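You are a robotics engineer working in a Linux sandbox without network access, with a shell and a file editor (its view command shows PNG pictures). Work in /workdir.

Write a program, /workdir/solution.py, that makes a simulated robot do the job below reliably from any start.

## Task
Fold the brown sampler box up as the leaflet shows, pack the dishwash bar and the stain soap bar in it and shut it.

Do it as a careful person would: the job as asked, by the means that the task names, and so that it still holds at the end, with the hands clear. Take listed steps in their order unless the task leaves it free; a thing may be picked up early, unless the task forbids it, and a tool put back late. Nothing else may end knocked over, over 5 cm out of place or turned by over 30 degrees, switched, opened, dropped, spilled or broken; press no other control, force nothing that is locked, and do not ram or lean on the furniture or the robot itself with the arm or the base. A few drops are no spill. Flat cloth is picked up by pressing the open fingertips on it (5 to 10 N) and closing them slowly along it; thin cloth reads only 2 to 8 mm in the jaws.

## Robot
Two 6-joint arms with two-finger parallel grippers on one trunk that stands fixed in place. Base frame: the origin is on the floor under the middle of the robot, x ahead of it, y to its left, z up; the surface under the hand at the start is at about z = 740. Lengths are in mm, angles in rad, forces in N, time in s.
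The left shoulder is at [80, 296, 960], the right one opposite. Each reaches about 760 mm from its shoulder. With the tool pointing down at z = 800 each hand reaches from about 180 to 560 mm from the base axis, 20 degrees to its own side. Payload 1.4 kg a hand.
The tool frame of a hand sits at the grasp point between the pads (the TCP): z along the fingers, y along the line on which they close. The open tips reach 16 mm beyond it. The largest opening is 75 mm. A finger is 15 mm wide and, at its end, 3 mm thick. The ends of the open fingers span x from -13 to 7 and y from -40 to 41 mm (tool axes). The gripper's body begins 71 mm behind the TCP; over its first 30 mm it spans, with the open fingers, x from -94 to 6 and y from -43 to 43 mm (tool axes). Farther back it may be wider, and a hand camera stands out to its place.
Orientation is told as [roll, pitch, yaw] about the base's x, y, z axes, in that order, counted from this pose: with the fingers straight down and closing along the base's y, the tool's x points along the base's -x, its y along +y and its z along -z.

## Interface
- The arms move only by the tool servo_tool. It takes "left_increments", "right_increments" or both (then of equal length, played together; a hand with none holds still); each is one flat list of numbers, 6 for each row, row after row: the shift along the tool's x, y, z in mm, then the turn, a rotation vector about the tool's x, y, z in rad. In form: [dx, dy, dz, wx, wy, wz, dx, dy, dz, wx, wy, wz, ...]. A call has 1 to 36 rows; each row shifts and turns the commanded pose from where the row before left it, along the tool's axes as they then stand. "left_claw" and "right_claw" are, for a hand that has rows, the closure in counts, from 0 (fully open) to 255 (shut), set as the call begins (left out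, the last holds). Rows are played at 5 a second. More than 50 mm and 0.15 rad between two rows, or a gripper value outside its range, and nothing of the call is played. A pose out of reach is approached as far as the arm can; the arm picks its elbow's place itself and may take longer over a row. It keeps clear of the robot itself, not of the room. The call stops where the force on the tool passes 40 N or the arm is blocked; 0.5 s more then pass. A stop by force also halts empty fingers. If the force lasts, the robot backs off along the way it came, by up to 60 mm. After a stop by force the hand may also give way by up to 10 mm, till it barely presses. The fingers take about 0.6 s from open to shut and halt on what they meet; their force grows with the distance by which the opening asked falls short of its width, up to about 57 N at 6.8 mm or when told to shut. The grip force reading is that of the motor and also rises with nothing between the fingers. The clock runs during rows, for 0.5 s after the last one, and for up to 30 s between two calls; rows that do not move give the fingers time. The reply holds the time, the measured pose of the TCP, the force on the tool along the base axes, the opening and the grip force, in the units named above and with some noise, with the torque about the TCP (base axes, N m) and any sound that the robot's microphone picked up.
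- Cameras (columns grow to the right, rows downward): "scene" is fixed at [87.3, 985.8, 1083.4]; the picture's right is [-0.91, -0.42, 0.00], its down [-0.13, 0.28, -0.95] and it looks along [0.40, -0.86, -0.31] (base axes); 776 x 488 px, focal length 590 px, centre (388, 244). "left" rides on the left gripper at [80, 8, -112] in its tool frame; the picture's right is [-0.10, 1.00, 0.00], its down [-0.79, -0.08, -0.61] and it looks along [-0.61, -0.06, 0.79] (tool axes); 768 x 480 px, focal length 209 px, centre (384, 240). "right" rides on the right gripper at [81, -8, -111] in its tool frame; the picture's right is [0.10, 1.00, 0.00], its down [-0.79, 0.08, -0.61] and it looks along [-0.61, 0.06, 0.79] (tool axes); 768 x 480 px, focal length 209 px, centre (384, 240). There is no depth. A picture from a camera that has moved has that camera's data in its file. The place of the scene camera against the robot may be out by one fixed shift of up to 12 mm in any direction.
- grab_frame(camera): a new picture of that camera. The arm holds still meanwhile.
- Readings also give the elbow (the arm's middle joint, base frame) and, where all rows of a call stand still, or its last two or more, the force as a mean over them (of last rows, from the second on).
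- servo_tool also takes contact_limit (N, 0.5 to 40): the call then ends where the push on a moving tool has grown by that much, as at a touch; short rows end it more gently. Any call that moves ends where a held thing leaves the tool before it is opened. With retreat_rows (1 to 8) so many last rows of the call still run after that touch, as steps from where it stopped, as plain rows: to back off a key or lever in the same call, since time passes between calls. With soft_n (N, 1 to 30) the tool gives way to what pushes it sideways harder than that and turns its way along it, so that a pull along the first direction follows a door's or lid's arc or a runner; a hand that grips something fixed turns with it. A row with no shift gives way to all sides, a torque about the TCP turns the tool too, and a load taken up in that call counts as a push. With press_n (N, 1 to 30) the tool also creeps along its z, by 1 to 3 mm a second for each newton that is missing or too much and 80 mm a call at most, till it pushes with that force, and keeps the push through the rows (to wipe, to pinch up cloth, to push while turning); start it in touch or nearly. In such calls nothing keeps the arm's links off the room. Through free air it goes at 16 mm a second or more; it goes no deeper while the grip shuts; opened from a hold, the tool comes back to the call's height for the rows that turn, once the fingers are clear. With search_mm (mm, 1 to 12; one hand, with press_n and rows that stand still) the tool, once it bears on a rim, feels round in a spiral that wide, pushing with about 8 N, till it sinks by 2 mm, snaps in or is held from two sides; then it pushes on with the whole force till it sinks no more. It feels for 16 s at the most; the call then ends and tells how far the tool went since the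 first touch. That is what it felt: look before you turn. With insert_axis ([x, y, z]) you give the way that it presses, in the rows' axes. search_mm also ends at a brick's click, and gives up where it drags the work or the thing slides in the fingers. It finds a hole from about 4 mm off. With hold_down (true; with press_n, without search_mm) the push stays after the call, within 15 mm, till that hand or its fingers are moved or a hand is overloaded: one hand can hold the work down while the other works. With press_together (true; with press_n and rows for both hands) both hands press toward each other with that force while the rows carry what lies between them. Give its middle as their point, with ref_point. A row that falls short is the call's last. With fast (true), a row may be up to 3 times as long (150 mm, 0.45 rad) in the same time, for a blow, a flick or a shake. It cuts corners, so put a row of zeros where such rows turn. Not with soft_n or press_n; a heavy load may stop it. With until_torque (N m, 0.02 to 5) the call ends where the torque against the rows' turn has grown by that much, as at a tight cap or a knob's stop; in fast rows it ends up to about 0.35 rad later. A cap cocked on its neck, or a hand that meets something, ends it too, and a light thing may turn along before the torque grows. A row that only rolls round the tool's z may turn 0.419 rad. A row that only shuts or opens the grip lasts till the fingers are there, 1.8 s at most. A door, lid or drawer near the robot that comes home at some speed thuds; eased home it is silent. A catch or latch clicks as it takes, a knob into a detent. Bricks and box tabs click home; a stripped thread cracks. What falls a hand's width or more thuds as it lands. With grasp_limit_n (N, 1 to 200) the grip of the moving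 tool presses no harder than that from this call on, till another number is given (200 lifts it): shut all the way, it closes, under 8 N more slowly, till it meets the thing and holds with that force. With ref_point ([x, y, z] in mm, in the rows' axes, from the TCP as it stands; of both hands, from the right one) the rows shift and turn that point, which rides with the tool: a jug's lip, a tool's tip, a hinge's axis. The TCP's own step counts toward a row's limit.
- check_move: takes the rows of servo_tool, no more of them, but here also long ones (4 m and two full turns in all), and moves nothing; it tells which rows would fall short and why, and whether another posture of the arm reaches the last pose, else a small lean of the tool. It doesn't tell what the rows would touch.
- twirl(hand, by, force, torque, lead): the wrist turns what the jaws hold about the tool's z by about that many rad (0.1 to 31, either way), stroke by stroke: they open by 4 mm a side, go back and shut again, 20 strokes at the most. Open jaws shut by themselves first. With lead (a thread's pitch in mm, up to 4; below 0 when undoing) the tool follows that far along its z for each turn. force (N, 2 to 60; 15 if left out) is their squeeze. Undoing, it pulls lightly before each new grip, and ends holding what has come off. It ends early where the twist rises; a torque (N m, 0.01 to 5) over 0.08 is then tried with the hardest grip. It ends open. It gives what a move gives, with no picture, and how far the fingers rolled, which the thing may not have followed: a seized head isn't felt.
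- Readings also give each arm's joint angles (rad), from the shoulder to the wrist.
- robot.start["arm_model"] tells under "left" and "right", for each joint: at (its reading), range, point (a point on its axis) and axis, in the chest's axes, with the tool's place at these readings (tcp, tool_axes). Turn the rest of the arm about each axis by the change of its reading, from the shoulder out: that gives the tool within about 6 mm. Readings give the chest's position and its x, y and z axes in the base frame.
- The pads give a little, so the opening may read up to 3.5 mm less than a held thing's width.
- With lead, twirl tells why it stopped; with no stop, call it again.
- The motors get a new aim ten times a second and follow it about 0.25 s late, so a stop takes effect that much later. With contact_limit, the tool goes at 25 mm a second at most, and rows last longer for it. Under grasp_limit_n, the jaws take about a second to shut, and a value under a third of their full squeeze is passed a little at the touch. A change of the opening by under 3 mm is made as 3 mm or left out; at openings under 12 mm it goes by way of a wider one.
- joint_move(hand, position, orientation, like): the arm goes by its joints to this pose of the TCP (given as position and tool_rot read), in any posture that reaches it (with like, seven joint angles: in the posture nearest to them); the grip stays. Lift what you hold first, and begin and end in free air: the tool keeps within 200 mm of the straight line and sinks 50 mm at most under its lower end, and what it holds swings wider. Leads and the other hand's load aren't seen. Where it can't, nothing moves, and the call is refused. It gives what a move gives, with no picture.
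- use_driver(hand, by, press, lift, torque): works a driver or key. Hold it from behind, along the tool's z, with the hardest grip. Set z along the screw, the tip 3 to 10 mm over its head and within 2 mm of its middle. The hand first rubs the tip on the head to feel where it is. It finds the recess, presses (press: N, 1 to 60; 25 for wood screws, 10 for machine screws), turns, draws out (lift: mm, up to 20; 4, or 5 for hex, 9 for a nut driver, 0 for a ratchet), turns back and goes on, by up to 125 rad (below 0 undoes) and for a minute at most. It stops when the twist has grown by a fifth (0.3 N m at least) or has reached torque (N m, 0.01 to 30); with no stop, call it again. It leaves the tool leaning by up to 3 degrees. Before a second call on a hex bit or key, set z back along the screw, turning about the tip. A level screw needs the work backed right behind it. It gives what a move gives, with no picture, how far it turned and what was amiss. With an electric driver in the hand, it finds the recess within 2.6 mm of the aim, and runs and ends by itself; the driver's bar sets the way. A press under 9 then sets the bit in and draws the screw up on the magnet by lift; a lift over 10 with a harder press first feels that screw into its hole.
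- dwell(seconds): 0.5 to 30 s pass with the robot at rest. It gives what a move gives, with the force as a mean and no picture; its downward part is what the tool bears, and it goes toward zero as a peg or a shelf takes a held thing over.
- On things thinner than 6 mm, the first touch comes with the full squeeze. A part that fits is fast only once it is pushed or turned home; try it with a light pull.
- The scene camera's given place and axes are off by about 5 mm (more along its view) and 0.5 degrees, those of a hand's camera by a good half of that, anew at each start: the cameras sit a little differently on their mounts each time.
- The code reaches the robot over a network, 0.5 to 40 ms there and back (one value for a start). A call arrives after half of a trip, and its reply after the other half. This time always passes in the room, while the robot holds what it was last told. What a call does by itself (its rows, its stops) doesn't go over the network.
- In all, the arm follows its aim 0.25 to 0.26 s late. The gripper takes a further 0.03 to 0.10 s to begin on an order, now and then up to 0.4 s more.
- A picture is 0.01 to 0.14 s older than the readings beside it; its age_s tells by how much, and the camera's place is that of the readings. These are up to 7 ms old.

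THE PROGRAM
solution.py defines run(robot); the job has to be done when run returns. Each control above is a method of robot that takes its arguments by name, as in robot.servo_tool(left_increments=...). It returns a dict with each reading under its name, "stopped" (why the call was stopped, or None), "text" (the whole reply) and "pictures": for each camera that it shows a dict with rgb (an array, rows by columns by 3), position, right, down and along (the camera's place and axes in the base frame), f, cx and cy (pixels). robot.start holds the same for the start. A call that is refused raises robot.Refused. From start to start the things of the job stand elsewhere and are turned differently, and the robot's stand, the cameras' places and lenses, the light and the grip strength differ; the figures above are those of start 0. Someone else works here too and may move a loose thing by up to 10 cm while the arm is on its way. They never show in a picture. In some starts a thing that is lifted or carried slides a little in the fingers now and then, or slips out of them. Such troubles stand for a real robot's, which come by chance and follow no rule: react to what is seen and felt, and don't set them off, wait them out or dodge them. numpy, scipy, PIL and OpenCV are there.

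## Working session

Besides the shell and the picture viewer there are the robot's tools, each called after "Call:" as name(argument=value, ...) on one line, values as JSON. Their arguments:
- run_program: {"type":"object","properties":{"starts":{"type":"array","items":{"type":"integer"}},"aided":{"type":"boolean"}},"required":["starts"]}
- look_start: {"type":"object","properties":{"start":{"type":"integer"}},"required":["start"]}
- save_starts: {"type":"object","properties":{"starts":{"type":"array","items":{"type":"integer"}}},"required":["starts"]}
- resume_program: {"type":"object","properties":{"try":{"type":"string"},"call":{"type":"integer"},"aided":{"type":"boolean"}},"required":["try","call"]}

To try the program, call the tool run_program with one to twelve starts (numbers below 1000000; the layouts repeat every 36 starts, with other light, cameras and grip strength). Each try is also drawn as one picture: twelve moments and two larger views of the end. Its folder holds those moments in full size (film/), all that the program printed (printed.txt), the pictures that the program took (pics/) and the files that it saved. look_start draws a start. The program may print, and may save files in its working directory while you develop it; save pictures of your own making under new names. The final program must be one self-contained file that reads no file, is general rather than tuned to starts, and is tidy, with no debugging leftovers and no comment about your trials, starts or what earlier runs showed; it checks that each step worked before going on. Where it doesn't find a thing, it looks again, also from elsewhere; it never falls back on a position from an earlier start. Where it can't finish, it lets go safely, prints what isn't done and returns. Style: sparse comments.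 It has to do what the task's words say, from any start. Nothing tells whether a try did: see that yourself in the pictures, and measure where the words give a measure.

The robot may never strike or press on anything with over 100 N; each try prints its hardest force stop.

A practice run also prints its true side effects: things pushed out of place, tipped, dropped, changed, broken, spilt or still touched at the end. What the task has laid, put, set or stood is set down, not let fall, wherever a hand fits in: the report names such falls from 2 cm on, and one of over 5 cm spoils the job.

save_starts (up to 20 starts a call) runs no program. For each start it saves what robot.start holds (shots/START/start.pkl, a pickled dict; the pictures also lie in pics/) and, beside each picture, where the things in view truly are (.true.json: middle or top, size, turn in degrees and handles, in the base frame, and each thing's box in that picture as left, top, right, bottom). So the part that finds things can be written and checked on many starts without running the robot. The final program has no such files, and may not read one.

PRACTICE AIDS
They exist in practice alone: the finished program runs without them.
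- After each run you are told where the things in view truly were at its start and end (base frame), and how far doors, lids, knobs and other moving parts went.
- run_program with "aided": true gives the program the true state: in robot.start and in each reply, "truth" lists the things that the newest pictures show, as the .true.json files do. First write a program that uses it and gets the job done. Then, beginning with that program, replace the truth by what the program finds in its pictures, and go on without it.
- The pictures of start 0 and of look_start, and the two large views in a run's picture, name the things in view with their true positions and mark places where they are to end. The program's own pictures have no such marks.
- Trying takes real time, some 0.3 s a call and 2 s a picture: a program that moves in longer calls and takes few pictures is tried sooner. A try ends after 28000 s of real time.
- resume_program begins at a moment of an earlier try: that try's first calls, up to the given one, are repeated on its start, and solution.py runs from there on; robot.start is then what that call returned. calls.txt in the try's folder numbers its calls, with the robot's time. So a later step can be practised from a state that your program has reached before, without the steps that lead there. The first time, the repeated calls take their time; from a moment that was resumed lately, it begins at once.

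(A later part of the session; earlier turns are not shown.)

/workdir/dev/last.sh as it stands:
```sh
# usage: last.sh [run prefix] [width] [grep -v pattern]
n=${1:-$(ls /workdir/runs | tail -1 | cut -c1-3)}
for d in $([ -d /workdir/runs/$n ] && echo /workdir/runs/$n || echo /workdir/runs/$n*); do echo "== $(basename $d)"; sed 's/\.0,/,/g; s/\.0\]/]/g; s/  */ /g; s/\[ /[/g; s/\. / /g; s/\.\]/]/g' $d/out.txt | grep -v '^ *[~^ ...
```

Call:
run_program(starts=[109,112,115,118,121,124,127,130], aided=true)

```text
start 109: the program ran to its end; ended at 1161 s after 783 calls; force stops 0; side effects: none; picture: runs/079_start109/film.png
truly, at the start (base frame, mm): brown sampler box middle [378.0, 344.0, 741.0], turned 0.0 degrees; dishwash bar middle [299.0, -233.0, 749.0], turned 21.0 degrees; brown sampler box inside top [378.0, 346.0, 743.0], turned 0.0 degrees; stain soap bar middle [479.0, -234.0, 749.0], turned -166.0 degrees; brown sampler box left front ear middle [263.0, 236.0, 741.0], turned to -0.0 degrees (shut 90.0, open 0.0); brown sampler box front wall middle [378.0, 234.0, 741.0], turned to -0.0 degrees (shut 90.0, open 0.0); brown sampler box wall top middle [378.0, 201.0, 741.0], turned to -0.0 degrees (shut 90.0, open 0.0); brown sampler box left side middle [262.0, 344.0, 741.0], turned to -0.0 degrees (shut 90.0, open 0.0); brown sampler box inner wall middle [378.0, 169.0, 741.0], turned to 0.0 degrees (shut 90.0, open 0.0); brown sampler box right front ear middle [494.0, 237.0, 741.0], turned to -0.0 degrees (shut 90.0, open 0.0); brown sampler box left back ear middle [262.0, 452.0, 741.0], turned to 0.0 degrees (shut 90.0, open 0.0); brown sampler box right side middle [493.0, 345.0, 741.0], turned to -0.0 degrees (shut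 90.0, open 0.0); brown sampler box back wall middle [377.0, 455.0, 741.0], turned to -0.0 degrees (shut 90.0, open 0.0); brown sampler box right back ear middle [493.0, 452.0, 741.0], turned to 0.0 degrees (shut 90.0, open 0.0); brown sampler box left lid wing middle [273.0, 564.0, 741.0], turned to 0.0 degrees (shut 90.0, open 0.0); brown sampler box lid middle [377.0, 561.0, 741.0], turned to 0.0 degrees (shut 90.0, open 0.0)
truly, at the end (base frame, mm): brown sampler box middle [365.0, 41.0, 741.0], turned 1.0 degrees; dishwash bar middle [398.0, 39.0, 752.0], turned 91.0 degrees; brown sampler box inside top [365.0, 43.0, 743.0], turned 1.0 degrees; stain soap bar middle [329.0, 35.0, 752.0], turned -88.0 degrees; brown sampler box wall top middle [366.0, -38.0, 800.0], turned to 88.5 degrees (shut 90.0, open 0.0); brown sampler box front wall middle [367.0, -41.0, 771.0], turned to 89.5 degrees (shut 90.0, open 0.0); brown sampler box inner wall middle [366.0, -34.0, 771.0], turned to 90.8 degrees (shut 90.0, open 0.0); brown sampler box lid flap middle [366.0, -29.0, 775.0], turned to 87.6 degrees (shut 90.0, open 0.0); brown sampler box left back ear middle [306.0, 118.0, 771.0], turned to 89.6 degrees (shut 90.0, open 0.0); brown sampler box back wall middle [363.0, 124.0, 771.0], turned to 87.8 degrees (shut 90.0, open 0.0); brown sampler box right back ear middle [421.0, 121.0, 771.0], turned to 89.5 degrees (shut 90.0, open 0.0); brown sampler box left side middle [278.0, 39.0, 771.0], turned to 89.4 degrees (shut 90.0, open 0.0); brown sampler box left lid wing middle [284.0, 43.0, 777.0], turned to 93.4 degrees (shut 90.0, open 0.0); brown sampler box lid middle [365.0, 48.0, 799.0], turned to 92.2 degrees (shut 90.0, open 0.0); brown sampler box right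 lid wing middle [445.0, 46.0, 777.0], turned to 95.4 degrees (shut 90.0, open 0.0); brown sampler box right side middle [452.0, 43.0, 771.0], turned to 89.4 degrees (shut 90.0, open 0.0)
truly, parts that move: brown sampler box left front ear turns from 90 (shut) to 0 (open) degrees: -0 at the start, -18.2 to 172.1 on the way, 89.6 at the end; brown sampler box front wall turns from 90 (shut) to 0 (open) degrees: -0 at the start, -0.2 to 90.5 on the way, 89.5 at the end; brown sampler box wall top turns from 90 (shut) to 0 (open) degrees: -0 at the start, -0.7 to 90.2 on the way, 88.5 at the end; brown sampler box left side turns from 90 (shut) to 0 (open) degrees: -0 at the start, -0 to 144.4 on the way, 89.4 at the end; brown sampler box inner wall turns from 90 (shut) to 0 (open) degrees: 0 at the start, 0 to 124.3 on the way, 90.8 at the end; brown sampler box right front ear turns from 90 (shut) to 0 (open) degrees: -0 at the start, -25.2 to 172.1 on the way, 89.6 at the end; brown sampler box left back ear turns from 90 (shut) to 0 (open) degrees: 0 at the start, -18.4 to 172.1 on the way, 89.6 at the end; brown sampler box right side turns from 90 (shut) to 0 (open) degrees: -0 at the start, -0 to 147 on the way, 89.4 at the end

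start 112: the program ran to its end; ended at 1152 s after 797 calls; force stops 0; side effects: none; picture: runs/079_start112/film.png
truly, at the start (base frame, mm): brown sampler box middle [494.0, 226.0, 741.0], turned 140.0 degrees; dishwash bar middle [358.0, -318.0, 749.0], turned -124.0 degrees; brown sampler box inside top [493.0, 224.0, 743.0], turned 140.0 degrees; stain soap bar middle [499.0, -303.0, 749.0], turned -93.0 degrees; brown sampler box right side middle [406.0, 301.0, 741.0], turned to -0.0 degrees (shut 90.0, open 0.0); brown sampler box right front ear middle [476.0, 383.0, 741.0], turned to -0.0 degrees (shut 90.0, open 0.0); brown sampler box right back ear middle [336.0, 219.0, 741.0], turned to 0.0 degrees (shut 90.0, open 0.0); brown sampler box right lid wing middle [272.0, 126.0, 741.0], turned to 0.0 degrees (shut 90.0, open 0.0); brown sampler box front wall middle [566.0, 310.0, 741.0], turned to -0.0 degrees (shut 90.0, open 0.0); brown sampler box wall top middle [587.0, 335.0, 741.0], turned to 0.0 degrees (shut 90.0, open 0.0); brown sampler box back wall middle [422.0, 141.0, 741.0], turned to -0.0 degrees (shut 90.0, open 0.0); brown sampler box inner wall middle [608.0, 359.0, 741.0], turned to 0.0 degrees (shut 90.0, open 0.0)
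truly, at the end (base frame, mm): brown sampler box middle [361.0, 41.0, 741.0], turned 1.0 degrees; dishwash bar middle [394.0, 40.0, 752.0], turned -86.0 degrees; brown sampler box inside top [361.0, 43.0, 743.0], turned 1.0 degrees; stain soap bar middle [327.0, 38.0, 752.0], turned -90.0 degrees; brown sampler box wall top middle [363.0, -37.0, 800.0], turned to 88.8 degrees (shut 90.0, open 0.0); brown sampler box left front ear middle [306.0, -38.0, 771.0], turned to 89.6 degrees (shut 90.0, open 0.0); brown sampler box front wall middle [363.0, -41.0, 771.0], turned to 89.5 degrees (shut 90.0, open 0.0); brown sampler box inner wall middle [363.0, -34.0, 771.0], turned to 90.5 degrees (shut 90.0, open 0.0); brown sampler box lid flap middle [363.0, -29.0, 773.0], turned to 86.9 degrees (shut 90.0, open 0.0); brown sampler box left back ear middle [303.0, 118.0, 771.0], turned to 89.5 degrees (shut 90.0, open 0.0); brown sampler box back wall middle [360.0, 124.0, 771.0], turned to 87.9 degrees (shut 90.0, open 0.0); brown sampler box right back ear middle [417.0, 121.0, 771.0], turned to 89.7 degrees (shut 90.0, open 0.0); brown sampler box left side middle [275.0, 39.0, 771.0], turned to 89.6 degrees (shut 90.0, open 0.0); brown sampler box left lid wing middle [280.0, 43.0, 776.0], turned to 91.6 degrees (shut 90.0, open 0.0); brown sampler box lid middle [361.0, 48.0, 798.0], turned to 93.0 degrees (shut 90.0, open 0.0); brown sampler box right lid wing middle [444.0, 47.0, 776.0], turned to 89.4 degrees (shut 90.0, open 0.0)
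truly, parts that move: brown sampler box right side turns from 90 (shut) to 0 (open) degrees: -0 at the start, -0 to 146.7 on the way, 89.6 at the end; brown sampler box right front ear turns from 90 (shut) to 0 (open) degrees: -0 at the start, -24.6 to 172.1 on the way, 89.6 at the end; brown sampler box right back ear turns from 90 (shut) to 0 (open) degrees: 0 at the start, -24.9 to 172.1 on the way, 89.7 at the end; brown sampler box right lid wing turns from 90 (shut) to 0 (open) degrees: 0 at the start, 0 to 152.6 on the way, 89.4 at the end; brown sampler box front wall turns from 90 (shut) to 0 (open) degrees: -0 at the start, -0.2 to 90.5 on the way, 89.5 at the end; brown sampler box wall top turns from 90 (shut) to 0 (open) degrees: 0 at the start, -0.9 to 90.3 on the way, 88.8 at the end; brown sampler box back wall turns from 90 (shut) to 0 (open) degrees: -0 at the start, -2.3 to 90.4 on the way, 87.9 at the end; brown sampler box inner wall turns from 90 (shut) to 0 (open) degrees: 0 at the start, 0 to 130.1 on the way, 90.5 at the end

start 115: the program ran to its end; ended at 1309 s after 913 calls; force stops 1, the hardest at 40 N; side effects: none; picture: runs/079_start115/film.png
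truly, at the start (base frame, mm): brown sampler box middle [450.0, 190.0, 741.0], turned 152.0 degrees; dishwash bar middle [332.0, -189.0, 749.0], turned -8.0 degrees; brown sampler box inside top [449.0, 188.0, 743.0], turned 152.0 degrees; stain soap bar middle [467.0, -188.0, 749.0], turned -38.0 degrees; brown sampler box right back ear middle [297.0, 149.0, 741.0], turned to 0.0 degrees (shut 90.0, open 0.0); brown sampler box lid flap middle [301.0, -91.0, 741.0], turned to 0.0 degrees (shut 90.0, open 0.0); brown sampler box back wall middle [398.0, 92.0, 741.0], turned to -0.0 degrees (shut 90.0, open 0.0); brown sampler box right lid wing middle [255.0, 44.0, 741.0], turned to 0.0 degrees (shut 90.0, open 0.0); brown sampler box lid middle [348.0, -1.0, 741.0], turned to 0.0 degrees (shut 90.0, open 0.0); brown sampler box right side middle [347.0, 244.0, 741.0], turned to -0.0 degrees (shut 90.0, open 0.0); brown sampler box left lid wing middle [439.0, -53.0, 741.0], turned to 0.0 degrees (shut 90.0, open 0.0); brown sampler box left back ear middle [501.0, 41.0, 741.0], turned to 0.0 degrees (shut 90.0, open 0.0); brown sampler box right front ear middle [398.0, 339.0, 741.0], turned to -0.0 degrees (shut 90.0, open 0.0); brown sampler box left side middle [552.0, 136.0, 741.0], turned to -0.0 degrees (shut 90.0, open 0.0); brown sampler box front wall middle [501.0, 288.0, 741.0], turned to -0.0 degrees (shut 90.0, open 0.0); brown sampler box wall top middle [517.0, 316.0, 741.0], turned to -0.0 degrees (shut 90.0, open 0.0)
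truly, at the end (base frame, mm): brown sampler box middle [356.0, 27.0, 741.0], turned -2.0 degrees; dishwash bar middle [389.0, 20.0, 752.0], turned 86.0 degrees; brown sampler box inside top [356.0, 29.0, 743.0], turned -2.0 degrees; stain soap bar middle [324.0, 24.0, 752.0], turned 88.0 degrees; brown sampler box wall top middle [354.0, -51.0, 800.0], turned to 88.3 degrees (shut 90.0, open 0.0); brown sampler box left front ear middle [296.0, -49.0, 771.0], turned to 89.6 degrees (shut 90.0, open 0.0); brown sampler box front wall middle [354.0, -54.0, 771.0], turned to 89.5 degrees (shut 90.0, open 0.0); brown sampler box inner wall middle [354.0, -47.0, 771.0], turned to 91.0 degrees (shut 90.0, open 0.0); brown sampler box lid flap middle [354.0, -43.0, 774.0], turned to 87.3 degrees (shut 90.0, open 0.0); brown sampler box left back ear middle [301.0, 107.0, 771.0], turned to 89.6 degrees (shut 90.0, open 0.0); brown sampler box back wall middle [359.0, 110.0, 771.0], turned to 87.9 degrees (shut 90.0, open 0.0); brown sampler box right back ear middle [416.0, 104.0, 771.0], turned to 89.5 degrees (shut 90.0, open 0.0); brown sampler box left side middle [269.0, 30.0, 771.0], turned to 89.4 degrees (shut 90.0, open 0.0); brown sampler box left lid wing middle [274.0, 34.0, 776.0], turned to 88.8 degrees (shut 90.0, open 0.0); brown sampler box lid middle [356.0, 34.0, 799.0], turned to 92.6 degrees (shut 90.0, open 0.0); brown sampler box right lid wing middle [436.0, 29.0, 777.0], turned to 95.6 degrees (shut 90.0, open 0.0)
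truly, parts that move: brown sampler box right back ear turns from 90 (shut) to 0 (open) degrees: 0 at the start, -25.9 to 172.1 on the way, 89.5 at the end; brown sampler box lid flap turns from 90 (shut) to 0 (open) degrees: 0 at the start, 0 to 136.2 on the way, 87.3 at the end; brown sampler box back wall turns from 90 (shut) to 0 (open) degrees: -0 at the start, -2.2 to 90.4 on the way, 87.9 at the end; brown sampler box right lid wing turns from 90 (shut) to 0 (open) degrees: 0 at the start, 0 to 163.5 on the way, 95.6 at the end; brown sampler box lid turns from 90 (shut) to 0 (open) degrees: 0 at the start, -2.5 to 92.6 on the way, 92.6 at the end; brown sampler box right side turns from 90 (shut) to 0 (open) degrees: -0 at the start, -0 to 147.1 on the way, 89.4 at the end; brown sampler box left lid wing turns from 90 (shut) to 0 (open) degrees: 0 at the start, 0 to 167.7 on the way, 88.8 at the end; brown sampler box left back ear turns from 90 (shut) to 0 (open) degrees: 0 at the start, -16.1 to 172.1 on the way, 89.6 at the end

start 118: the program ran to its end; ended at 1250 s after 852 calls; force stops 0; side effects: none; picture: runs/079_start118/film.png
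truly, at the start (base frame, mm): brown sampler box middle [476.0, 280.0, 741.0], turned 160.0 degrees; dishwash bar middle [471.0, -206.0, 749.0], turned 6.0 degrees; brown sampler box inside top [475.0, 278.0, 743.0], turned 160.0 degrees; stain soap bar middle [620.0, -204.0, 749.0], turned 43.0 degrees; brown sampler box right front ear middle [404.0, 420.0, 741.0], turned to -0.0 degrees (shut 90.0, open 0.0); brown sampler box right side middle [367.0, 319.0, 741.0], turned to -0.0 degrees (shut 90.0, open 0.0); brown sampler box right back ear middle [330.0, 218.0, 741.0], turned to 0.0 degrees (shut 90.0, open 0.0); brown sampler box front wall middle [513.0, 384.0, 741.0], turned to -0.0 degrees (shut 90.0, open 0.0); brown sampler box wall top middle [524.0, 414.0, 741.0], turned to -0.0 degrees (shut 90.0, open 0.0); brown sampler box inner wall middle [535.0, 444.0, 741.0], turned to -0.0 degrees (shut 90.0, open 0.0); brown sampler box back wall middle [438.0, 175.0, 741.0], turned to -0.0 degrees (shut 90.0, open 0.0); brown sampler box right lid wing middle [303.0, 108.0, 741.0], turned to 0.0 degrees (shut 90.0, open 0.0)
truly, at the end (base frame, mm): brown sampler box middle [410.0, 7.0, 741.0], turned 1.0 degrees; dishwash bar middle [443.0, 8.0, 752.0], turned 90.0 degrees; brown sampler box inside top [410.0, 9.0, 743.0], turned 1.0 degrees; stain soap bar middle [376.0, 4.0, 752.0], turned 90.0 degrees; brown sampler box left front ear middle [353.0, -72.0, 771.0], turned to 89.6 degrees (shut 90.0, open 0.0); brown sampler box wall top middle [411.0, -71.0, 800.0], turned to 88.5 degrees (shut 90.0, open 0.0); brown sampler box front wall middle [411.0, -75.0, 771.0], turned to 89.5 degrees (shut 90.0, open 0.0); brown sampler box inner wall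 middle [411.0, -68.0, 771.0], turned to 90.8 degrees (shut 90.0, open 0.0); brown sampler box lid flap middle [411.0, -63.0, 773.0], turned to 87.1 degrees (shut 90.0, open 0.0); brown sampler box left side middle [323.0, 6.0, 771.0], turned to 89.5 degrees (shut 90.0, open 0.0); brown sampler box left lid wing middle [329.0, 10.0, 776.0], turned to 92.2 degrees (shut 90.0, open 0.0); brown sampler box left back ear middle [352.0, 85.0, 771.0], turned to 89.8 degrees (shut 90.0, open 0.0); brown sampler box lid middle [410.0, 14.0, 799.0], turned to 92.7 degrees (shut 90.0, open 0.0); brown sampler box back wall middle [409.0, 90.0, 771.0], turned to 87.9 degrees (shut 90.0, open 0.0); brown sampler box right back ear middle [467.0, 86.0, 771.0], turned to 89.5 degrees (shut 90.0, open 0.0); brown sampler box right lid wing middle [489.0, 12.0, 776.0], turned to 97.1 degrees (shut 90.0, open 0.0)
truly, parts that move: brown sampler box right front ear turns from 90 (shut) to 0 (open) degrees: -0 at the start, -25 to 172.1 on the way, 89.6 at the end; brown sampler box right side turns from 90 (shut) to 0 (open) degrees: -0 at the start, -0 to 146.9 on the way, 89.5 at the end; brown sampler box right back ear turns from 90 (shut) to 0 (open) degrees: 0 at the start, -25.3 to 172.1 on the way, 89.5 at the end; brown sampler box front wall turns from 90 (shut) to 0 (open) degrees: -0 at the start, -0.3 to 90.5 on the way, 89.5 at the end; brown sampler box wall top turns from 90 (shut) to 0 (open) degrees: -0 at the start, -0.8 to 91.1 on the way, 88.5 at the end; brown sampler box inner wall turns from 90 (shut) to 0 (open) degrees: -0 at the start, -0 to 125 on the way, 90.8 at the end; brown sampler box back wall turns from 90 (shut) to 0 (open) degrees: -0 at the start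, -2.3 to 90.4 on the way, 87.9 at the end; brown sampler box right lid wing turns from 90 (shut) to 0 (open) degrees: 0 at the start, 0 to 164.9 on the way, 97.1 at the end

start 121: the program ran to its end; ended at 1150 s after 789 calls; force stops 1, the hardest at 40 N; side effects: none; picture: runs/079_start121/film.png
truly, at the start (base frame, mm): brown sampler box middle [452.0, 91.0, 741.0], turned 4.0 degrees; dishwash bar middle [325.0, -253.0, 749.0], turned 169.0 degrees; brown sampler box inside top [452.0, 93.0, 743.0], turned 4.0 degrees; stain soap bar middle [450.0, -267.0, 749.0], turned 138.0 degrees; brown sampler box left lid wing middle [331.0, 302.0, 741.0], turned to 0.0 degrees (shut 90.0, open 0.0); brown sampler box lid flap middle [428.0, 407.0, 741.0], turned to 0.0 degrees (shut 90.0, open 0.0); brown sampler box lid middle [436.0, 307.0, 741.0], turned to 0.0 degrees (shut 90.0, open 0.0); brown sampler box inner wall middle [466.0, -84.0, 741.0], turned to 0.0 degrees (shut 90.0, open 0.0); brown sampler box left back ear middle [329.0, 189.0, 741.0], turned to 0.0 degrees (shut 90.0, open 0.0); brown sampler box left front ear middle [346.0, -25.0, 741.0], turned to -0.0 degrees (shut 90.0, open 0.0); brown sampler box wall top middle [463.0, -52.0, 741.0], turned to -0.0 degrees (shut 90.0, open 0.0); brown sampler box back wall middle [444.0, 201.0, 741.0], turned to -0.0 degrees (shut 90.0, open 0.0); brown sampler box right lid wing middle [539.0, 318.0, 741.0], turned to 0.0 degrees (shut 90.0, open 0.0); brown sampler box front wall middle [461.0, -20.0, 741.0], turned to -0.0 degrees (shut 90.0, open 0.0); brown sampler box left side middle [337.0, 82.0, 741.0], turned to -0.0 degrees (shut 90.0, open 0.0); brown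 sampler box right back ear middle [559.0, 207.0, 741.0], turned to 0.0 degrees (shut 90.0, open 0.0)
truly, at the end (base frame, mm): brown sampler box middle [358.0, 46.0, 741.0], turned 2.0 degrees; dishwash bar middle [390.0, 40.0, 752.0], turned -89.0 degrees; brown sampler box inside top [358.0, 48.0, 743.0], turned 2.0 degrees; stain soap bar middle [324.0, 46.0, 752.0], turned -88.0 degrees; brown sampler box wall top middle [360.0, -32.0, 800.0], turned to 88.5 degrees (shut 90.0, open 0.0); brown sampler box front wall middle [360.0, -35.0, 771.0], turned to 89.5 degrees (shut 90.0, open 0.0); brown sampler box inner wall middle [360.0, -28.0, 771.0], turned to 90.8 degrees (shut 90.0, open 0.0); brown sampler box lid flap middle [360.0, -24.0, 773.0], turned to 87.0 degrees (shut 90.0, open 0.0); brown sampler box left back ear middle [299.0, 123.0, 771.0], turned to 89.6 degrees (shut 90.0, open 0.0); brown sampler box back wall middle [356.0, 129.0, 771.0], turned to 87.9 degrees (shut 90.0, open 0.0); brown sampler box right back ear middle [413.0, 126.0, 771.0], turned to 89.5 degrees (shut 90.0, open 0.0); brown sampler box left side middle [271.0, 44.0, 771.0], turned to 89.4 degrees (shut 90.0, open 0.0); brown sampler box left lid wing middle [278.0, 48.0, 776.0], turned to 94.0 degrees (shut 90.0, open 0.0); brown sampler box lid middle [358.0, 53.0, 798.0], turned to 92.8 degrees (shut 90.0, open 0.0); brown sampler box right lid wing middle [438.0, 52.0, 776.0], turned to 95.9 degrees (shut 90.0, open 0.0); brown sampler box right side middle [445.0, 49.0, 771.0], turned to 89.4 degrees (shut 90.0, open 0.0)
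truly, parts that move: brown sampler box left lid wing turns from 90 (shut) to 0 (open) degrees: 0 at the start, 0 to 159.9 on the way, 94 at the end; brown sampler box lid flap turns from 90 (shut) to 0 (open) degrees: 0 at the start, 0 to 136.6 on the way, 87 at the end; brown sampler box lid turns from 90 (shut) to 0 (open) degrees: 0 at the start, -2.5 to 93 on the way, 92.8 at the end; brown sampler box inner wall turns from 90 (shut) to 0 (open) degrees: 0 at the start, 0 to 130.1 on the way, 90.8 at the end; brown sampler box left back ear turns from 90 (shut) to 0 (open) degrees: 0 at the start, -27 to 172.1 on the way, 89.6 at the end; brown sampler box left front ear turns from 90 (shut) to 0 (open) degrees: -0 at the start, -26.7 to 172.1 on the way, 89.6 at the end; brown sampler box wall top turns from 90 (shut) to 0 (open) degrees: -0 at the start, -1.2 to 90 on the way, 88.5 at the end; brown sampler box back wall turns from 90 (shut) to 0 (open) degrees: -0 at the start, -2.2 to 90.5 on the way, 87.9 at the end

start 124: the program ran to its end; ended at 1109 s after 782 calls; force stops 0; side effects: none; picture: runs/079_start124/film.png
truly, at the start (base frame, mm): brown sampler box middle [466.0, 60.0, 741.0], turned 34.0 degrees; dishwash bar middle [423.0, -315.0, 749.0], turned -37.0 degrees; brown sampler box inside top [465.0, 62.0, 743.0], turned 34.0 degrees; stain soap bar middle [607.0, -315.0, 749.0], turned -131.0 degrees; brown sampler box lid flap middle [290.0, 324.0, 741.0], turned to 0.0 degrees (shut 90.0, open 0.0); brown sampler box right lid wing middle [431.0, 301.0, 741.0], turned to 0.0 degrees (shut 90.0, open 0.0); brown sampler box left front ear middle [429.0, -93.0, 741.0], turned to -0.0 degrees (shut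 90.0, open 0.0); brown sampler box lid middle [346.0, 240.0, 741.0], turned to 0.0 degrees (shut 90.0, open 0.0); brown sampler box left side middle [369.0, -4.0, 741.0], turned to 0.0 degrees (shut 90.0, open 0.0); brown sampler box inner wall middle [563.0, -86.0, 741.0], turned to 0.0 degrees (shut 90.0, open 0.0); brown sampler box right back ear middle [502.0, 214.0, 741.0], turned to 0.0 degrees (shut 90.0, open 0.0); brown sampler box wall top middle [545.0, -59.0, 741.0], turned to 0.0 degrees (shut 90.0, open 0.0); brown sampler box front wall middle [527.0, -32.0, 741.0], turned to -0.0 degrees (shut 90.0, open 0.0); brown sampler box left lid wing middle [257.0, 185.0, 741.0], turned to -0.0 degrees (shut 90.0, open 0.0); brown sampler box back wall middle [404.0, 152.0, 741.0], turned to -0.0 degrees (shut 90.0, open 0.0); brown sampler box left back ear middle [310.0, 86.0, 741.0], turned to 0.0 degrees (shut 90.0, open 0.0)
truly, at the end (base frame, mm): brown sampler box middle [398.0, 24.0, 741.0], turned 2.0 degrees; dishwash bar middle [432.0, 22.0, 752.0], turned 90.0 degrees; brown sampler box inside top [398.0, 26.0, 743.0], turned 2.0 degrees; stain soap bar middle [364.0, 19.0, 752.0], turned -87.0 degrees; brown sampler box wall top middle [400.0, -54.0, 800.0], turned to 87.2 degrees (shut 90.0, open 0.0); brown sampler box front wall middle [400.0, -57.0, 771.0], turned to 89.5 degrees (shut 90.0, open 0.0); brown sampler box inner wall middle [400.0, -50.0, 771.0], turned to 92.0 degrees (shut 90.0, open 0.0); brown sampler box lid flap middle [400.0, -46.0, 773.0], turned to 86.9 degrees (shut 90.0, open 0.0); brown sampler box left back ear middle [338.0, 101.0, 771.0], turned to 89.5 degrees (shut 90.0, open 0.0); brown sampler box back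 wall middle [396.0, 107.0, 771.0], turned to 87.9 degrees (shut 90.0, open 0.0); brown sampler box left side middle [311.0, 22.0, 771.0], turned to 89.5 degrees (shut 90.0, open 0.0); brown sampler box left lid wing middle [317.0, 26.0, 776.0], turned to 93.6 degrees (shut 90.0, open 0.0); brown sampler box lid middle [398.0, 31.0, 798.0], turned to 93.0 degrees (shut 90.0, open 0.0); brown sampler box right back ear middle [453.0, 104.0, 771.0], turned to 89.5 degrees (shut 90.0, open 0.0); brown sampler box right lid wing middle [478.0, 31.0, 776.0], turned to 94.6 degrees (shut 90.0, open 0.0); brown sampler box right side middle [485.0, 27.0, 771.0], turned to 89.5 degrees (shut 90.0, open 0.0)
truly, parts that move: brown sampler box lid flap turns from 90 (shut) to 0 (open) degrees: 0 at the start, 0 to 136.7 on the way, 86.9 at the end; brown sampler box right lid wing turns from 90 (shut) to 0 (open) degrees: 0 at the start, 0 to 161.3 on the way, 94.6 at the end; brown sampler box left front ear turns from 90 (shut) to 0 (open) degrees: -0 at the start, -16.4 to 172.1 on the way, 89.6 at the end; brown sampler box lid turns from 90 (shut) to 0 (open) degrees: 0 at the start, -2.2 to 93 on the way, 93 at the end; brown sampler box left side turns from 90 (shut) to 0 (open) degrees: 0 at the start, 0 to 143.7 on the way, 89.5 at the end; brown sampler box inner wall turns from 90 (shut) to 0 (open) degrees: 0 at the start, 0 to 125.8 on the way, 92 at the end; brown sampler box right back ear turns from 90 (shut) to 0 (open) degrees: 0 at the start, -25.4 to 172.1 on the way, 89.5 at the end; brown sampler box wall top turns from 90 (shut) to 0 (open) degrees: 0 at the start, -0.4 to 88.9 on the way, 87.2 at the end

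start 127: the program ran to its end; ended at 1195 s after 818 calls; force stops 0; side effects: none; picture: runs/079_start127/film.png
truly, at the start (base frame, mm): brown sampler box middle [527.0, 232.0, 741.0], turned -170.0 degrees; dishwash bar middle [466.0, -248.0, 749.0], turned 38.0 degrees; brown sampler box inside top [527.0, 230.0, 743.0], turned -170.0 degrees; stain soap bar middle [618.0, -279.0, 749.0], turned -18.0 degrees; brown sampler box right front ear middle [394.0, 317.0, 741.0], turned to -0.0 degrees (shut 90.0, open 0.0); brown sampler box inner wall middle [496.0, 404.0, 741.0], turned to 0.0 degrees (shut 90.0, open 0.0); brown sampler box wall top middle [502.0, 373.0, 741.0], turned to -0.0 degrees (shut 90.0, open 0.0); brown sampler box front wall middle [507.0, 341.0, 741.0], turned to -0.0 degrees (shut 90.0, open 0.0); brown sampler box right side middle [413.0, 211.0, 741.0], turned to -0.0 degrees (shut 90.0, open 0.0)
truly, at the end (base frame, mm): brown sampler box middle [399.0, 10.0, 741.0], turned 2.0 degrees; dishwash bar middle [430.0, 6.0, 752.0], turned 91.0 degrees; brown sampler box inside top [399.0, 12.0, 743.0], turned 2.0 degrees; stain soap bar middle [364.0, 8.0, 752.0], turned 90.0 degrees; brown sampler box wall top middle [402.0, -69.0, 800.0], turned to 87.9 degrees (shut 90.0, open 0.0); brown sampler box front wall middle [402.0, -72.0, 771.0], turned to 89.5 degrees (shut 90.0, open 0.0); brown sampler box inner wall middle [401.0, -65.0, 771.0], turned to 91.4 degrees (shut 90.0, open 0.0); brown sampler box lid flap middle [401.0, -60.0, 773.0], turned to 87.1 degrees (shut 90.0, open 0.0); brown sampler box left side middle [312.0, 7.0, 771.0], turned to 89.4 degrees (shut 90.0, open 0.0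); brown sampler box left lid wing middle [319.0, 11.0, 776.0], turned to 94.4 degrees (shut 90.0, open 0.0); brown sampler box lid middle [399.0, 17.0, 799.0], turned to 92.8 degrees (shut 90.0, open 0.0); brown sampler box left back ear middle [340.0, 87.0, 771.0], turned to 89.6 degrees (shut 90.0, open 0.0); brown sampler box back wall middle [397.0, 93.0, 771.0], turned to 87.9 degrees (shut 90.0, open 0.0); brown sampler box right back ear middle [454.0, 90.0, 771.0], turned to 89.5 degrees (shut 90.0, open 0.0); brown sampler box right lid wing middle [479.0, 16.0, 776.0], turned to 95.9 degrees (shut 90.0, open 0.0); brown sampler box right side middle [486.0, 13.0, 771.0], turned to 89.4 degrees (shut 90.0, open 0.0)
truly, parts that move: brown sampler box right front ear turns from 90 (shut) to 0 (open) degrees: -0 at the start, -24.2 to 172.1 on the way, 89.6 at the end; brown sampler box inner wall turns from 90 (shut) to 0 (open) degrees: 0 at the start, -0.1 to 125.5 on the way, 91.4 at the end; brown sampler box wall top turns from 90 (shut) to 0 (open) degrees: -0 at the start, -0.9 to 89.3 on the way, 87.9 at the end; brown sampler box front wall turns from 90 (shut) to 0 (open) degrees: -0 at the start, -0.2 to 90.5 on the way, 89.5 at the end; brown sampler box right side turns from 90 (shut) to 0 (open) degrees: -0 at the start, -0 to 146.6 on the way, 89.4 at the end; brown sampler box right lid wing turns from 90 (shut) to 0 (open) degrees: 0 at the start, 0 to 163.9 on the way, 95.9 at the end; brown sampler box lid flap turns from 90 (shut) to 0 (open) degrees: 0 at the start, 0 to 136.2 on the way, 87.1 at the end; brown sampler box lid turns from 90 (shut) to 0 (open) degrees: 0 at the start, -2.6 to 92.9 on the way, 92.8 at the end

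start 130: the program ran to its end; ended at 1212 s after 817 calls; force stops 0; side effects: none; picture: runs/079_start130/film.png
truly, at the start (base frame, mm): brown sampler box middle [478.0, 284.0, 741.0], turned -171.0 degrees; dishwash bar middle [455.0, -285.0, 749.0], turned -163.0 degrees; brown sampler box inside top [479.0, 283.0, 743.0], turned -171.0 degrees; stain soap bar middle [597.0, -274.0, 749.0], turned 5.0 degrees; brown sampler box right back ear middle [381.0, 160.0, 741.0], turned to 0.0 degrees (shut 90.0, open 0.0); brown sampler box right side middle [364.0, 266.0, 741.0], turned to -0.0 degrees (shut 90.0, open 0.0); brown sampler box back wall middle [496.0, 175.0, 741.0], turned to -0.0 degrees (shut 90.0, open 0.0); brown sampler box right lid wing middle [410.0, 51.0, 741.0], turned to 0.0 degrees (shut 90.0, open 0.0); brown sampler box right front ear middle [347.0, 372.0, 741.0], turned to -0.0 degrees (shut 90.0, open 0.0); brown sampler box lid middle [513.0, 71.0, 741.0], turned to 0.0 degrees (shut 90.0, open 0.0); brown sampler box front wall middle [461.0, 394.0, 741.0], turned to -0.0 degrees (shut 90.0, open 0.0); brown sampler box wall top middle [456.0, 426.0, 741.0], turned to -0.0 degrees (shut 90.0, open 0.0); brown sampler box left back ear middle [609.0, 196.0, 741.0], turned to 0.0 degrees (shut 90.0, open 0.0); brown sampler box left side middle [593.0, 303.0, 741.0], turned to -0.0 degrees (shut 90.0, open 0.0); brown sampler box lid flap middle [529.0, -29.0, 741.0], turned to 0.0 degrees (shut 90.0, open 0.0); brown sampler box left lid wing middle [616.0, 84.0, 741.0], turned to 0.0 degrees (shut 90.0, open 0.0)
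truly, at the end (base frame, mm): brown sampler box middle [405.0, -13.0, 741.0], turned -2.0 degrees; dishwash bar middle [439.0, -15.0, 752.0], turned -93.0 degrees; brown sampler box inside top [405.0, -11.0, 743.0], turned -2.0 degrees; stain soap bar middle [377.0, -12.0, 752.0], turned 90.0 degrees; brown sampler box wall top middle [402.0, -91.0, 800.0], turned to 88.4 degrees (shut 90.0, open 0.0); brown sampler box front wall middle [402.0, -95.0, 771.0], turned to 89.5 degrees (shut 90.0, open 0.0); brown sampler box inner wall middle [402.0, -88.0, 771.0], turned to 90.9 degrees (shut 90.0, open 0.0); brown sampler box lid flap middle [403.0, -83.0, 773.0], turned to 87.2 degrees (shut 90.0, open 0.0); brown sampler box left side middle [318.0, -10.0, 771.0], turned to 89.4 degrees (shut 90.0, open 0.0); brown sampler box left lid wing middle [325.0, -6.0, 776.0], turned to 94.9 degrees (shut 90.0, open 0.0); brown sampler box lid middle [405.0, -6.0, 799.0], turned to 92.7 degrees (shut 90.0, open 0.0); brown sampler box left back ear middle [350.0, 67.0, 771.0], turned to 89.5 degrees (shut 90.0, open 0.0); brown sampler box back wall middle [408.0, 70.0, 771.0], turned to 87.9 degrees (shut 90.0, open 0.0); brown sampler box right lid wing middle [485.0, -12.0, 776.0], turned to 95.7 degrees (shut 90.0, open 0.0); brown sampler box right back ear middle [465.0, 63.0, 771.0], turned to 89.5 degrees (shut 90.0, open 0.0); brown sampler box right side middle [492.0, -16.0, 771.0], turned to 89.4 degrees (shut 90.0, open 0.0)
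truly, parts that move: brown sampler box right back ear turns from 90 (shut) to 0 (open) degrees: 0 at the start, -25.6 to 172.1 on the way, 89.5 at the end; brown sampler box right side turns from 90 (shut) to 0 (open) degrees: -0 at the start, -0 to 147 on the way, 89.4 at the end; brown sampler box back wall turns from 90 (shut) to 0 (open) degrees: -0 at the start, -2.2 to 90.4 on the way, 87.9 at the end; brown sampler box right lid wing turns from 90 (shut) to 0 (open) degrees: 0 at the start, 0 to 163.2 on the way, 95.7 at the end; brown sampler box right front ear turns from 90 (shut) to 0 (open) degrees: -0 at the start, -25.3 to 172.1 on the way, 89.6 at the end; brown sampler box lid turns from 90 (shut) to 0 (open) degrees: 0 at the start, -2.5 to 92.8 on the way, 92.7 at the end; brown sampler box front wall turns from 90 (shut) to 0 (open) degrees: -0 at the start, -0.4 to 90.5 on the way, 89.5 at the end; brown sampler box wall top turns from 90 (shut) to 0 (open) degrees: -0 at the start, -0.5 to 90.1 on the way, 88.4 at the end
```

```bash
cd /workdir && sh dev/brief.sh 079 140
```

```text
== 079_start109
 eased 10.0
 eased 9.6
pack [288 -236 18] 34 False
END RS89 LS89 RB90 LB90 RF90 LF90 FW90 TOP88 IN91 BK88 LID92 RW95 LW93 FL88
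end c783 t1161 pics142 {'fold_front': 7, 'look_inside': 4}
== 079_start112
 eased 9.8
 eased 38.3
END RS90 LS90 RB90 LB90 RF90 LF90 FW90 TOP89 IN90 BK88 LID93 RW89 LW92 FL87
end c797 t1152 pics138 {'bring': 4, 'fold_front': 7}
== 079_start115
 STOP 428 r 40N take>pinch:1124
 eased 10.2
 eased 42.2
END RS89 LS89 RB90 LB90 RF90 LF90 FW90 TOP88 IN91 BK88 LID93 RW96 LW89 FL87
end c913 t1309 pics156 {'bring': 5, 'fold_side': 6, 'fold_front': 7, 'fold_wing': 6}
== 079_start118
 eased 10.2
 eased 8.2
END RS90 LS90 RB90 LB90 RF90 LF90 FW90 TOP88 IN91 BK88 LID93 RW97 LW92 FL87
end c852 t1250 pics150 {'fold_side': 6, 'bring': 4, 'fold_front': 7}
== 079_start121
 STOP 164 l 40N take>pinch:1135
 eased 10.6
 eased 10.6
END RS89 LS89 RB90 LB90 RF90 LF90 FW90 TOP88 IN91 BK88 LID93 RW96 LW94 FL87
end c789 t1150 pics138 {'bring': 3, 'fold_side': 6, 'fold_front': 7}
== 079_start124
 eased 9.4
 eased 8.9
END RS90 LS90 RB90 LB90 RF90 LF90 FW90 TOP87 IN92 BK88 LID93 RW95 LW94 FL87
end c782 t1108 pics140 {'fold_front': 7}
== 079_start127
 eased 10.2
 eased 10.4
END RS89 LS89 RB90 LB90 RF90 LF90 FW90 TOP88 IN91 BK88 LID93 RW96 LW94 FL87
end c818 t1195 pics142 {'take': 10, 'fold_front': 7}
== 079_start130
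 eased 9.7
 eased 9.9
END RS89 LS89 RB90 LB90 RF90 LF90 FW90 TOP88 IN91 BK88 LID93 RW96 LW95 FL87
end c817 t1212 pics142 {'take': 10, 'fold_front': 7}
```

```bash
cd /workdir && grep -h "eased\|heard.*roll" runs/079_start112/out.txt runs/079_start115/out.txt | cut -c1-60; sh dev/last.sh 079_start109 150 | sed -n '/MARK fold_lid/,/MARK pack/p'; grep -h "fold_ear" runs/079_start*/out.txt | grep -o "[RL]B[0-9]*([-+0-9]*)" | tail -0; for d in runs/079*; do grep "fold_ear" $d/out.txt | grep '^L' | tail -2 | grep -o "[RL]B[0-9]*([-+0-9]*)" | tr '\n' ' '; done
```

```text
  eased 9.8
  eased 38.3
  eased 37.9
  eased 38.4
   heard: click, click fold_front>roll_front:1424
  eased 10.2
  eased 42.2
  eased 42.1
  eased 42.1
   heard: click, click fold_front>roll_front:1425
MARK fold_lid c668 t986 pics116 real782 cpu33 mem188
L53 c673 t990 look_inside q0.95 [359 38 0] e[-1.5 0.4 0 ] LF90(+7) TOP89(-8) IN90(+6) RW96(+8)
bar dish [288 -236 18] err [-2.5 0.4 -2.1] c 677
bar stai [472 -240 14] err [1.6 0.3 0.9] c 681
pack [288 -236 18] 34 False
L54 c691 t1021 look_inside q0.96 [358 38 0] e[-2.3 0.4 0.1] RF90(+8) LF90(+7) TOP89(-8) IN90(+6) RW96(+7)
bar dish [312 -144 18] err [0.1 -0.2 -0.1] c 695
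bar stai [472 -240 12] err [1.6 0.3 -1.1] c 699
bar dish [308 -260 18] err [-2.1 1.7 -1.1] c 710
bar stai [472 -240 12] err [1.6 0.3 -1.1] c 714
pack [308 -260 18] 34 True
L55 c729 t1077 look_inside q0.93 [359 38 0] e[-1.8 0.4 0.1] RF90(+9) LF90(+7) TOP89(-8) IN90(+6)
bar stai [472 -240 12] err [1.6 0.3 -1.1] c 733
pack [472 -240 12] -34 True
L56 c748 t1107 look_inside q0.92 [358 38 0] e[-2.3 0.8 0.2] RF90(+8) LF90(+9) TOP89(-8) IN90(+6) RW96(+7)
MARK pack c748 t1107 pics138 real865 cpu39 mem200
LB91(-2) RB90(-2) LB90(-1) RB90(-1) LB91(-2) RB90(-2) LB90(-0) RB91(-3) LB90(-2) RB89(-2) LB90(-2) RB92(-4) LB90(-2) RB90(-3) LB90(-1) RB90(-3) 
```

```bash
cd /workdir && ls && wc -l src/* && cat src/2_robot.py
```

```text
dev
pics
runs
shots
solution.py
src
start0
  206 src/1_geom.py
  234 src/2_robot.py
  294 src/3_vision.py
  331 src/4_job.py
  617 src/5_fold.py
 1682 total


# ---------------------------------------------------------------- the arms

JOINTS = [0, 1, 3, 4, 5, 6]
STIFFNESS = np.array([280, 280, 280, 17, 15, 15.0])
# joint zeros, camera mount, shoulder mount
ERROR_SPREAD = np.repeat([.04, 3, .006, 4, .01], [6, 3, 3, 3, 3])
HAND = np.array([(x, y * side, z) for side in (-1, 1)
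                 for x, y, z in ((98, 12, -120), (-94, 48, -70), (0, 48, -70), (-45, 30, -175))])


class Arm:
    """One arm. Goals are true poses; the command leads them by a joint offset, which makes up
    for friction or sets a push."""

    def __init__(self, rig, name):
        self.rig, self.name = rig, name
        model = rig.reply['arm_model'][name]
        chest = pose(rig.reply['chest position'], np.array(rig.reply['chest axes']).T)
        self.home = np.array(model['at'])[JOINTS]
        self.limits = np.array(model['range'])[JOINTS].T
        self.points = apply(chest, np.array(model['point'])[JOINTS])
        self.axes = unit(np.array(model['axis'])[JOINTS] @ chest[:3, :3].T)
        self.tool = chest @ pose(model['tcp'], spin(rotvec(np.array(model['tool_axes']).T)))
        self.errors = np.zeros(18)
        self.sag = 0.0
        self.off = np.zeros(6)
        self.command = self.reading()
        self.here()

    @property
    def q(self):
        return np.array(self.rig.reply[self.name + '_joint angles'])[JOINTS]

    @property
    def width(self):
        return self.rig.reply[self.name + '_gripper_width']

    @property
    def squeeze(self):
        return self.rig.reply[self.name + '_grip_force']

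    @property
    def load(self):
        return np.linalg.norm(self.rig.reply[self.name + '_force'])

    def reading(self):
        reply = self.rig.reply
        R = Rotation.from_euler('xyz', reply[self.name + '_tool_rot']).as_matrix()
        return pose(reply[self.name + '_position'], R @ down())

    def chain(self, q):
        R, t, points, axes = np.eye(3), np.zeros(3), [], []
        for p, a, turn in zip(self.points, self.axes, q - self.home):
            points.append(R @ p + t)
            axes.append(R @ a)
            R = R @ spin(a * turn)
            t = points[-1] - R @ p
        T, axes = pose(t, R) @ self.tool, np.array(axes)
        return T, np.r_[np.cross(axes, T[:3, 3] - points).T, axes.T]

    def solve(self, T, q):
        weight = np.repeat([1, 200.0], 3)
        for _ in range(60):
            F, J = self.chain(q)
            e, J = gap(T, F) * weight, J * weight[:, None]
            if np.linalg.norm(e) < .02:
                break
            dq = np.linalg.solve(J.T @ J + 25 * np.eye(6), J.T @ e)
            q = np.clip(q + dq / max(1, abs(dq).max() / .4), *self.limits)
        return q

    def shoulder(self):
        return nudge(pose(self.points[0]), self.errors[12:]) @ pose(-self.points[0])

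    def place(self, q):
        return self.shoulder() @ self.chain(q + self.errors[:6])[0]

    def true(self, q=None):
        return up(self.place(self.q if q is None else q), self.sag)

    def joints(self, T, q):
        zeros = self.errors[:6]
        return self.solve(inv(self.shoulder()) @ up(T, -self.sag), q + zeros) - zeros

    def posture(self, T):
        d = T[:3, 3] - self.points[0]
        return self.joints(T, np.array([-np.arctan2(d[1], d[0]), .3, 1.7, 1.2, 1.57, 0]))

    def camera(self, q, mount):
        return self.place(q) @ mount @ nudge(np.eye(4), self.errors[6:12])

    def reaches(self, T, elbow):
        """In reach with the elbow bent by at least so many rad; a straight arm is unsteady."""
        q = self.posture(T)
        return q[2] > elbow and np.linalg.norm(gap(self.true(q), T) * np.repeat([1, 200], 3)) < 1.5

    def fits(self, T):
        return self.reaches(T, .6) and apply(T, HAND)[:, 0].min() > 165

    def twist(self, T):
        """How far the wrist has to roll for an upright tool."""
        d = T[:2, 3] - self.points[0, :2]
        return abs(wrap(np.degrees(np.arctan2(-T[1, 0], -T[0, 0]) - np.arctan2(d[1], d[0]))))

    def easy(self, T):
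        """A quick test of reach for an upright tool."""
        return T[0, 3] > 235 and np.linalg.norm(T[:2, 3] - self.points[0, :2]) < 462 and self.twist(T) < 110

    def lag(self):
        return self.solve(self.command, self.q) - self.q

    def here(self):
        self.goal = self.true()

    def plan(self, goals, push=None, point=tip(), off=0, step=30, turn=.12, n=0, hold=0):
        poses, last = [], self.goal
        for T in goals if isinstance(goals, list) else [goals]:
            poses += between(last, T, step, turn, n)
            last = T
        qs = [self.joints(self.goal, self.q)]
        for T in poses:
            qs.append(self.joints(T, qs[-1]))
        before, self.off = self.solve(self.command, self.q) - qs[0], np.zeros(6) + off
        if push is not None:
            T, J = self.chain(qs[-1])
            self.off += J.T @ np.r_[push, np.cross(T[:3, :3] @ point, push)] / 1000 / STIFFNESS
        path = [self.command]
        for k in range(1, len(qs)):
            q = qs[k] + before + (self.off - before) * k / len(poses)
            q = np.clip(q, self.limits[0] + .02, self.limits[1] - .02)
            path += between(path[-1], self.chain(q)[0], 45, .14)
        self.goal = last
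        return path[1:] + path[-1:] * hold

    def move(self, goals, width=None, grip=200, **how):
        """Follow the goals; width sets the opening and grip limits the squeeze."""
        extra = {}
        if width is not None:
            extra = {self.name + '_claw': int(round(255 * (1 - np.clip(width, 0, 75) / 75))),
                     'grasp_limit_n': grip}
        self.rig.play({self: self.plan(goals, **how)}, **extra)

    def stay(self, **how):
        self.move(self.goal, off=self.off, **how)

    def settle(self, times=1):
        for _ in range(times):
            e = gap(self.goal, self.true())
            if self.load < 22 and (np.linalg.norm(e[:3]) > .8 or np.linalg.norm(e[3:]) > .008):
                self.move(self.goal, off=self.lag())

    def travel(self, T, width=None, settle=1):
        """Rise, cross over by the joints with the fingertips above everything, and sink."""
        ends = [up(P, max(0, TABLE + self.rig.clear - apply(P, tip())[2])) for P in (self.goal, T)]
        qa, qb = self.joints(ends[0], self.q), self.posture(ends[1])
        n = int(np.ceil(max(1, *abs(qb - qa) / .35)))
        way = [self.true(qa + (qb - qa) * k / n) for k in range(n + 1)]
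        if ends[0][2, 3] == self.goal[2, 3]:
            way.pop(0)
        if ends[1][2, 3] > T[2, 3]:
            way += between(ends[1], T, 22)
        self.move(way, width, step=42, hold=int(not settle))
        self.settle(settle)

    def approach(self, T, over, width):
        """Come down on T from a halt so far above it, where the joints' lag is taken up."""
        self.travel(up(T, over), width)
        self.move(T, off=self.off, step=15)
        self.settle()

    def bear(self, newtons):
        self.here()
        self.move(self.goal, push=-newtons * Z, n=2)

    def press(self, T, newtons, width):
        self.travel(up(T, 8), width)
        self.move(up(T, -2), step=5)
        self.bear(newtons)

    def rise(self, height, width=None):
        self.here()
        if width is not None:
            self.move(self.goal, width, n=2)
        self.move([self.goal, up(self.goal, height)])


class Rig:
    def __init__(self, robot):
        self.robot, self.reply = robot, robot.start
        self.left, self.right = Arm(self, 'left'), Arm(self, 'right')
        self.clear = 110
        self.clicks = 0

    def play(self, paths, tries=4, **extra):
        """Play the paths together. If the jaws lose touch with something or a row falls short,
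        the rest is still played."""
        arms = (self.left, self.right)
        n = max(map(len, paths.values()))
        paths = {arm: path + path[-1:] * (n - len(path)) for arm, path in paths.items()}
        rows = {}
        for arm, path in paths.items():
            rows[arm.name + '_increments'] = flat = []
            for T in path[:36]:
                step = inv(arm.command) @ T
                flat += [float(x) for x in (*step[:3, 3], *rotvec(step[:3, :3]))]
                arm.command = T
        self.reply = self.robot.servo_tool(**rows, **extra)
        stopped, done = self.reply['stopped'], 36
        slip = re.search(r'row (\d+).*held thing', stopped or '')
        short = re.search(r'row (\d+).*short by', self.reply['text'])
        self.clicks += self.reply['text'].count('click')
        if slip:
            done = min(int(slip[1]), n) - 1
            paths = {arm: paths.get(arm, [arm.command] * n) for arm in arms}
        elif short:
            done = int(short[1]) if tries else n
        for arm in arms if stopped else paths if short else ():
            arm.command = arm.reading()
            if not slip and (stopped or done >= n):
                arm.off = np.zeros(6)
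                arm.here()
        if stopped and not slip:
            raise HeldUp('an arm was held up')
        if done < n:
            self.play({arm: between(arm.command, path[done], 45, .14) + path[done + 1:]
                       for arm, path in paths.items()}, tries - bool(short))

    def dwell(self, seconds):
        self.reply = self.robot.dwell(seconds=seconds)

    def picture(self, arm):
        return self.robot.grab_frame(camera=arm.name)['pictures'][arm.name]
```

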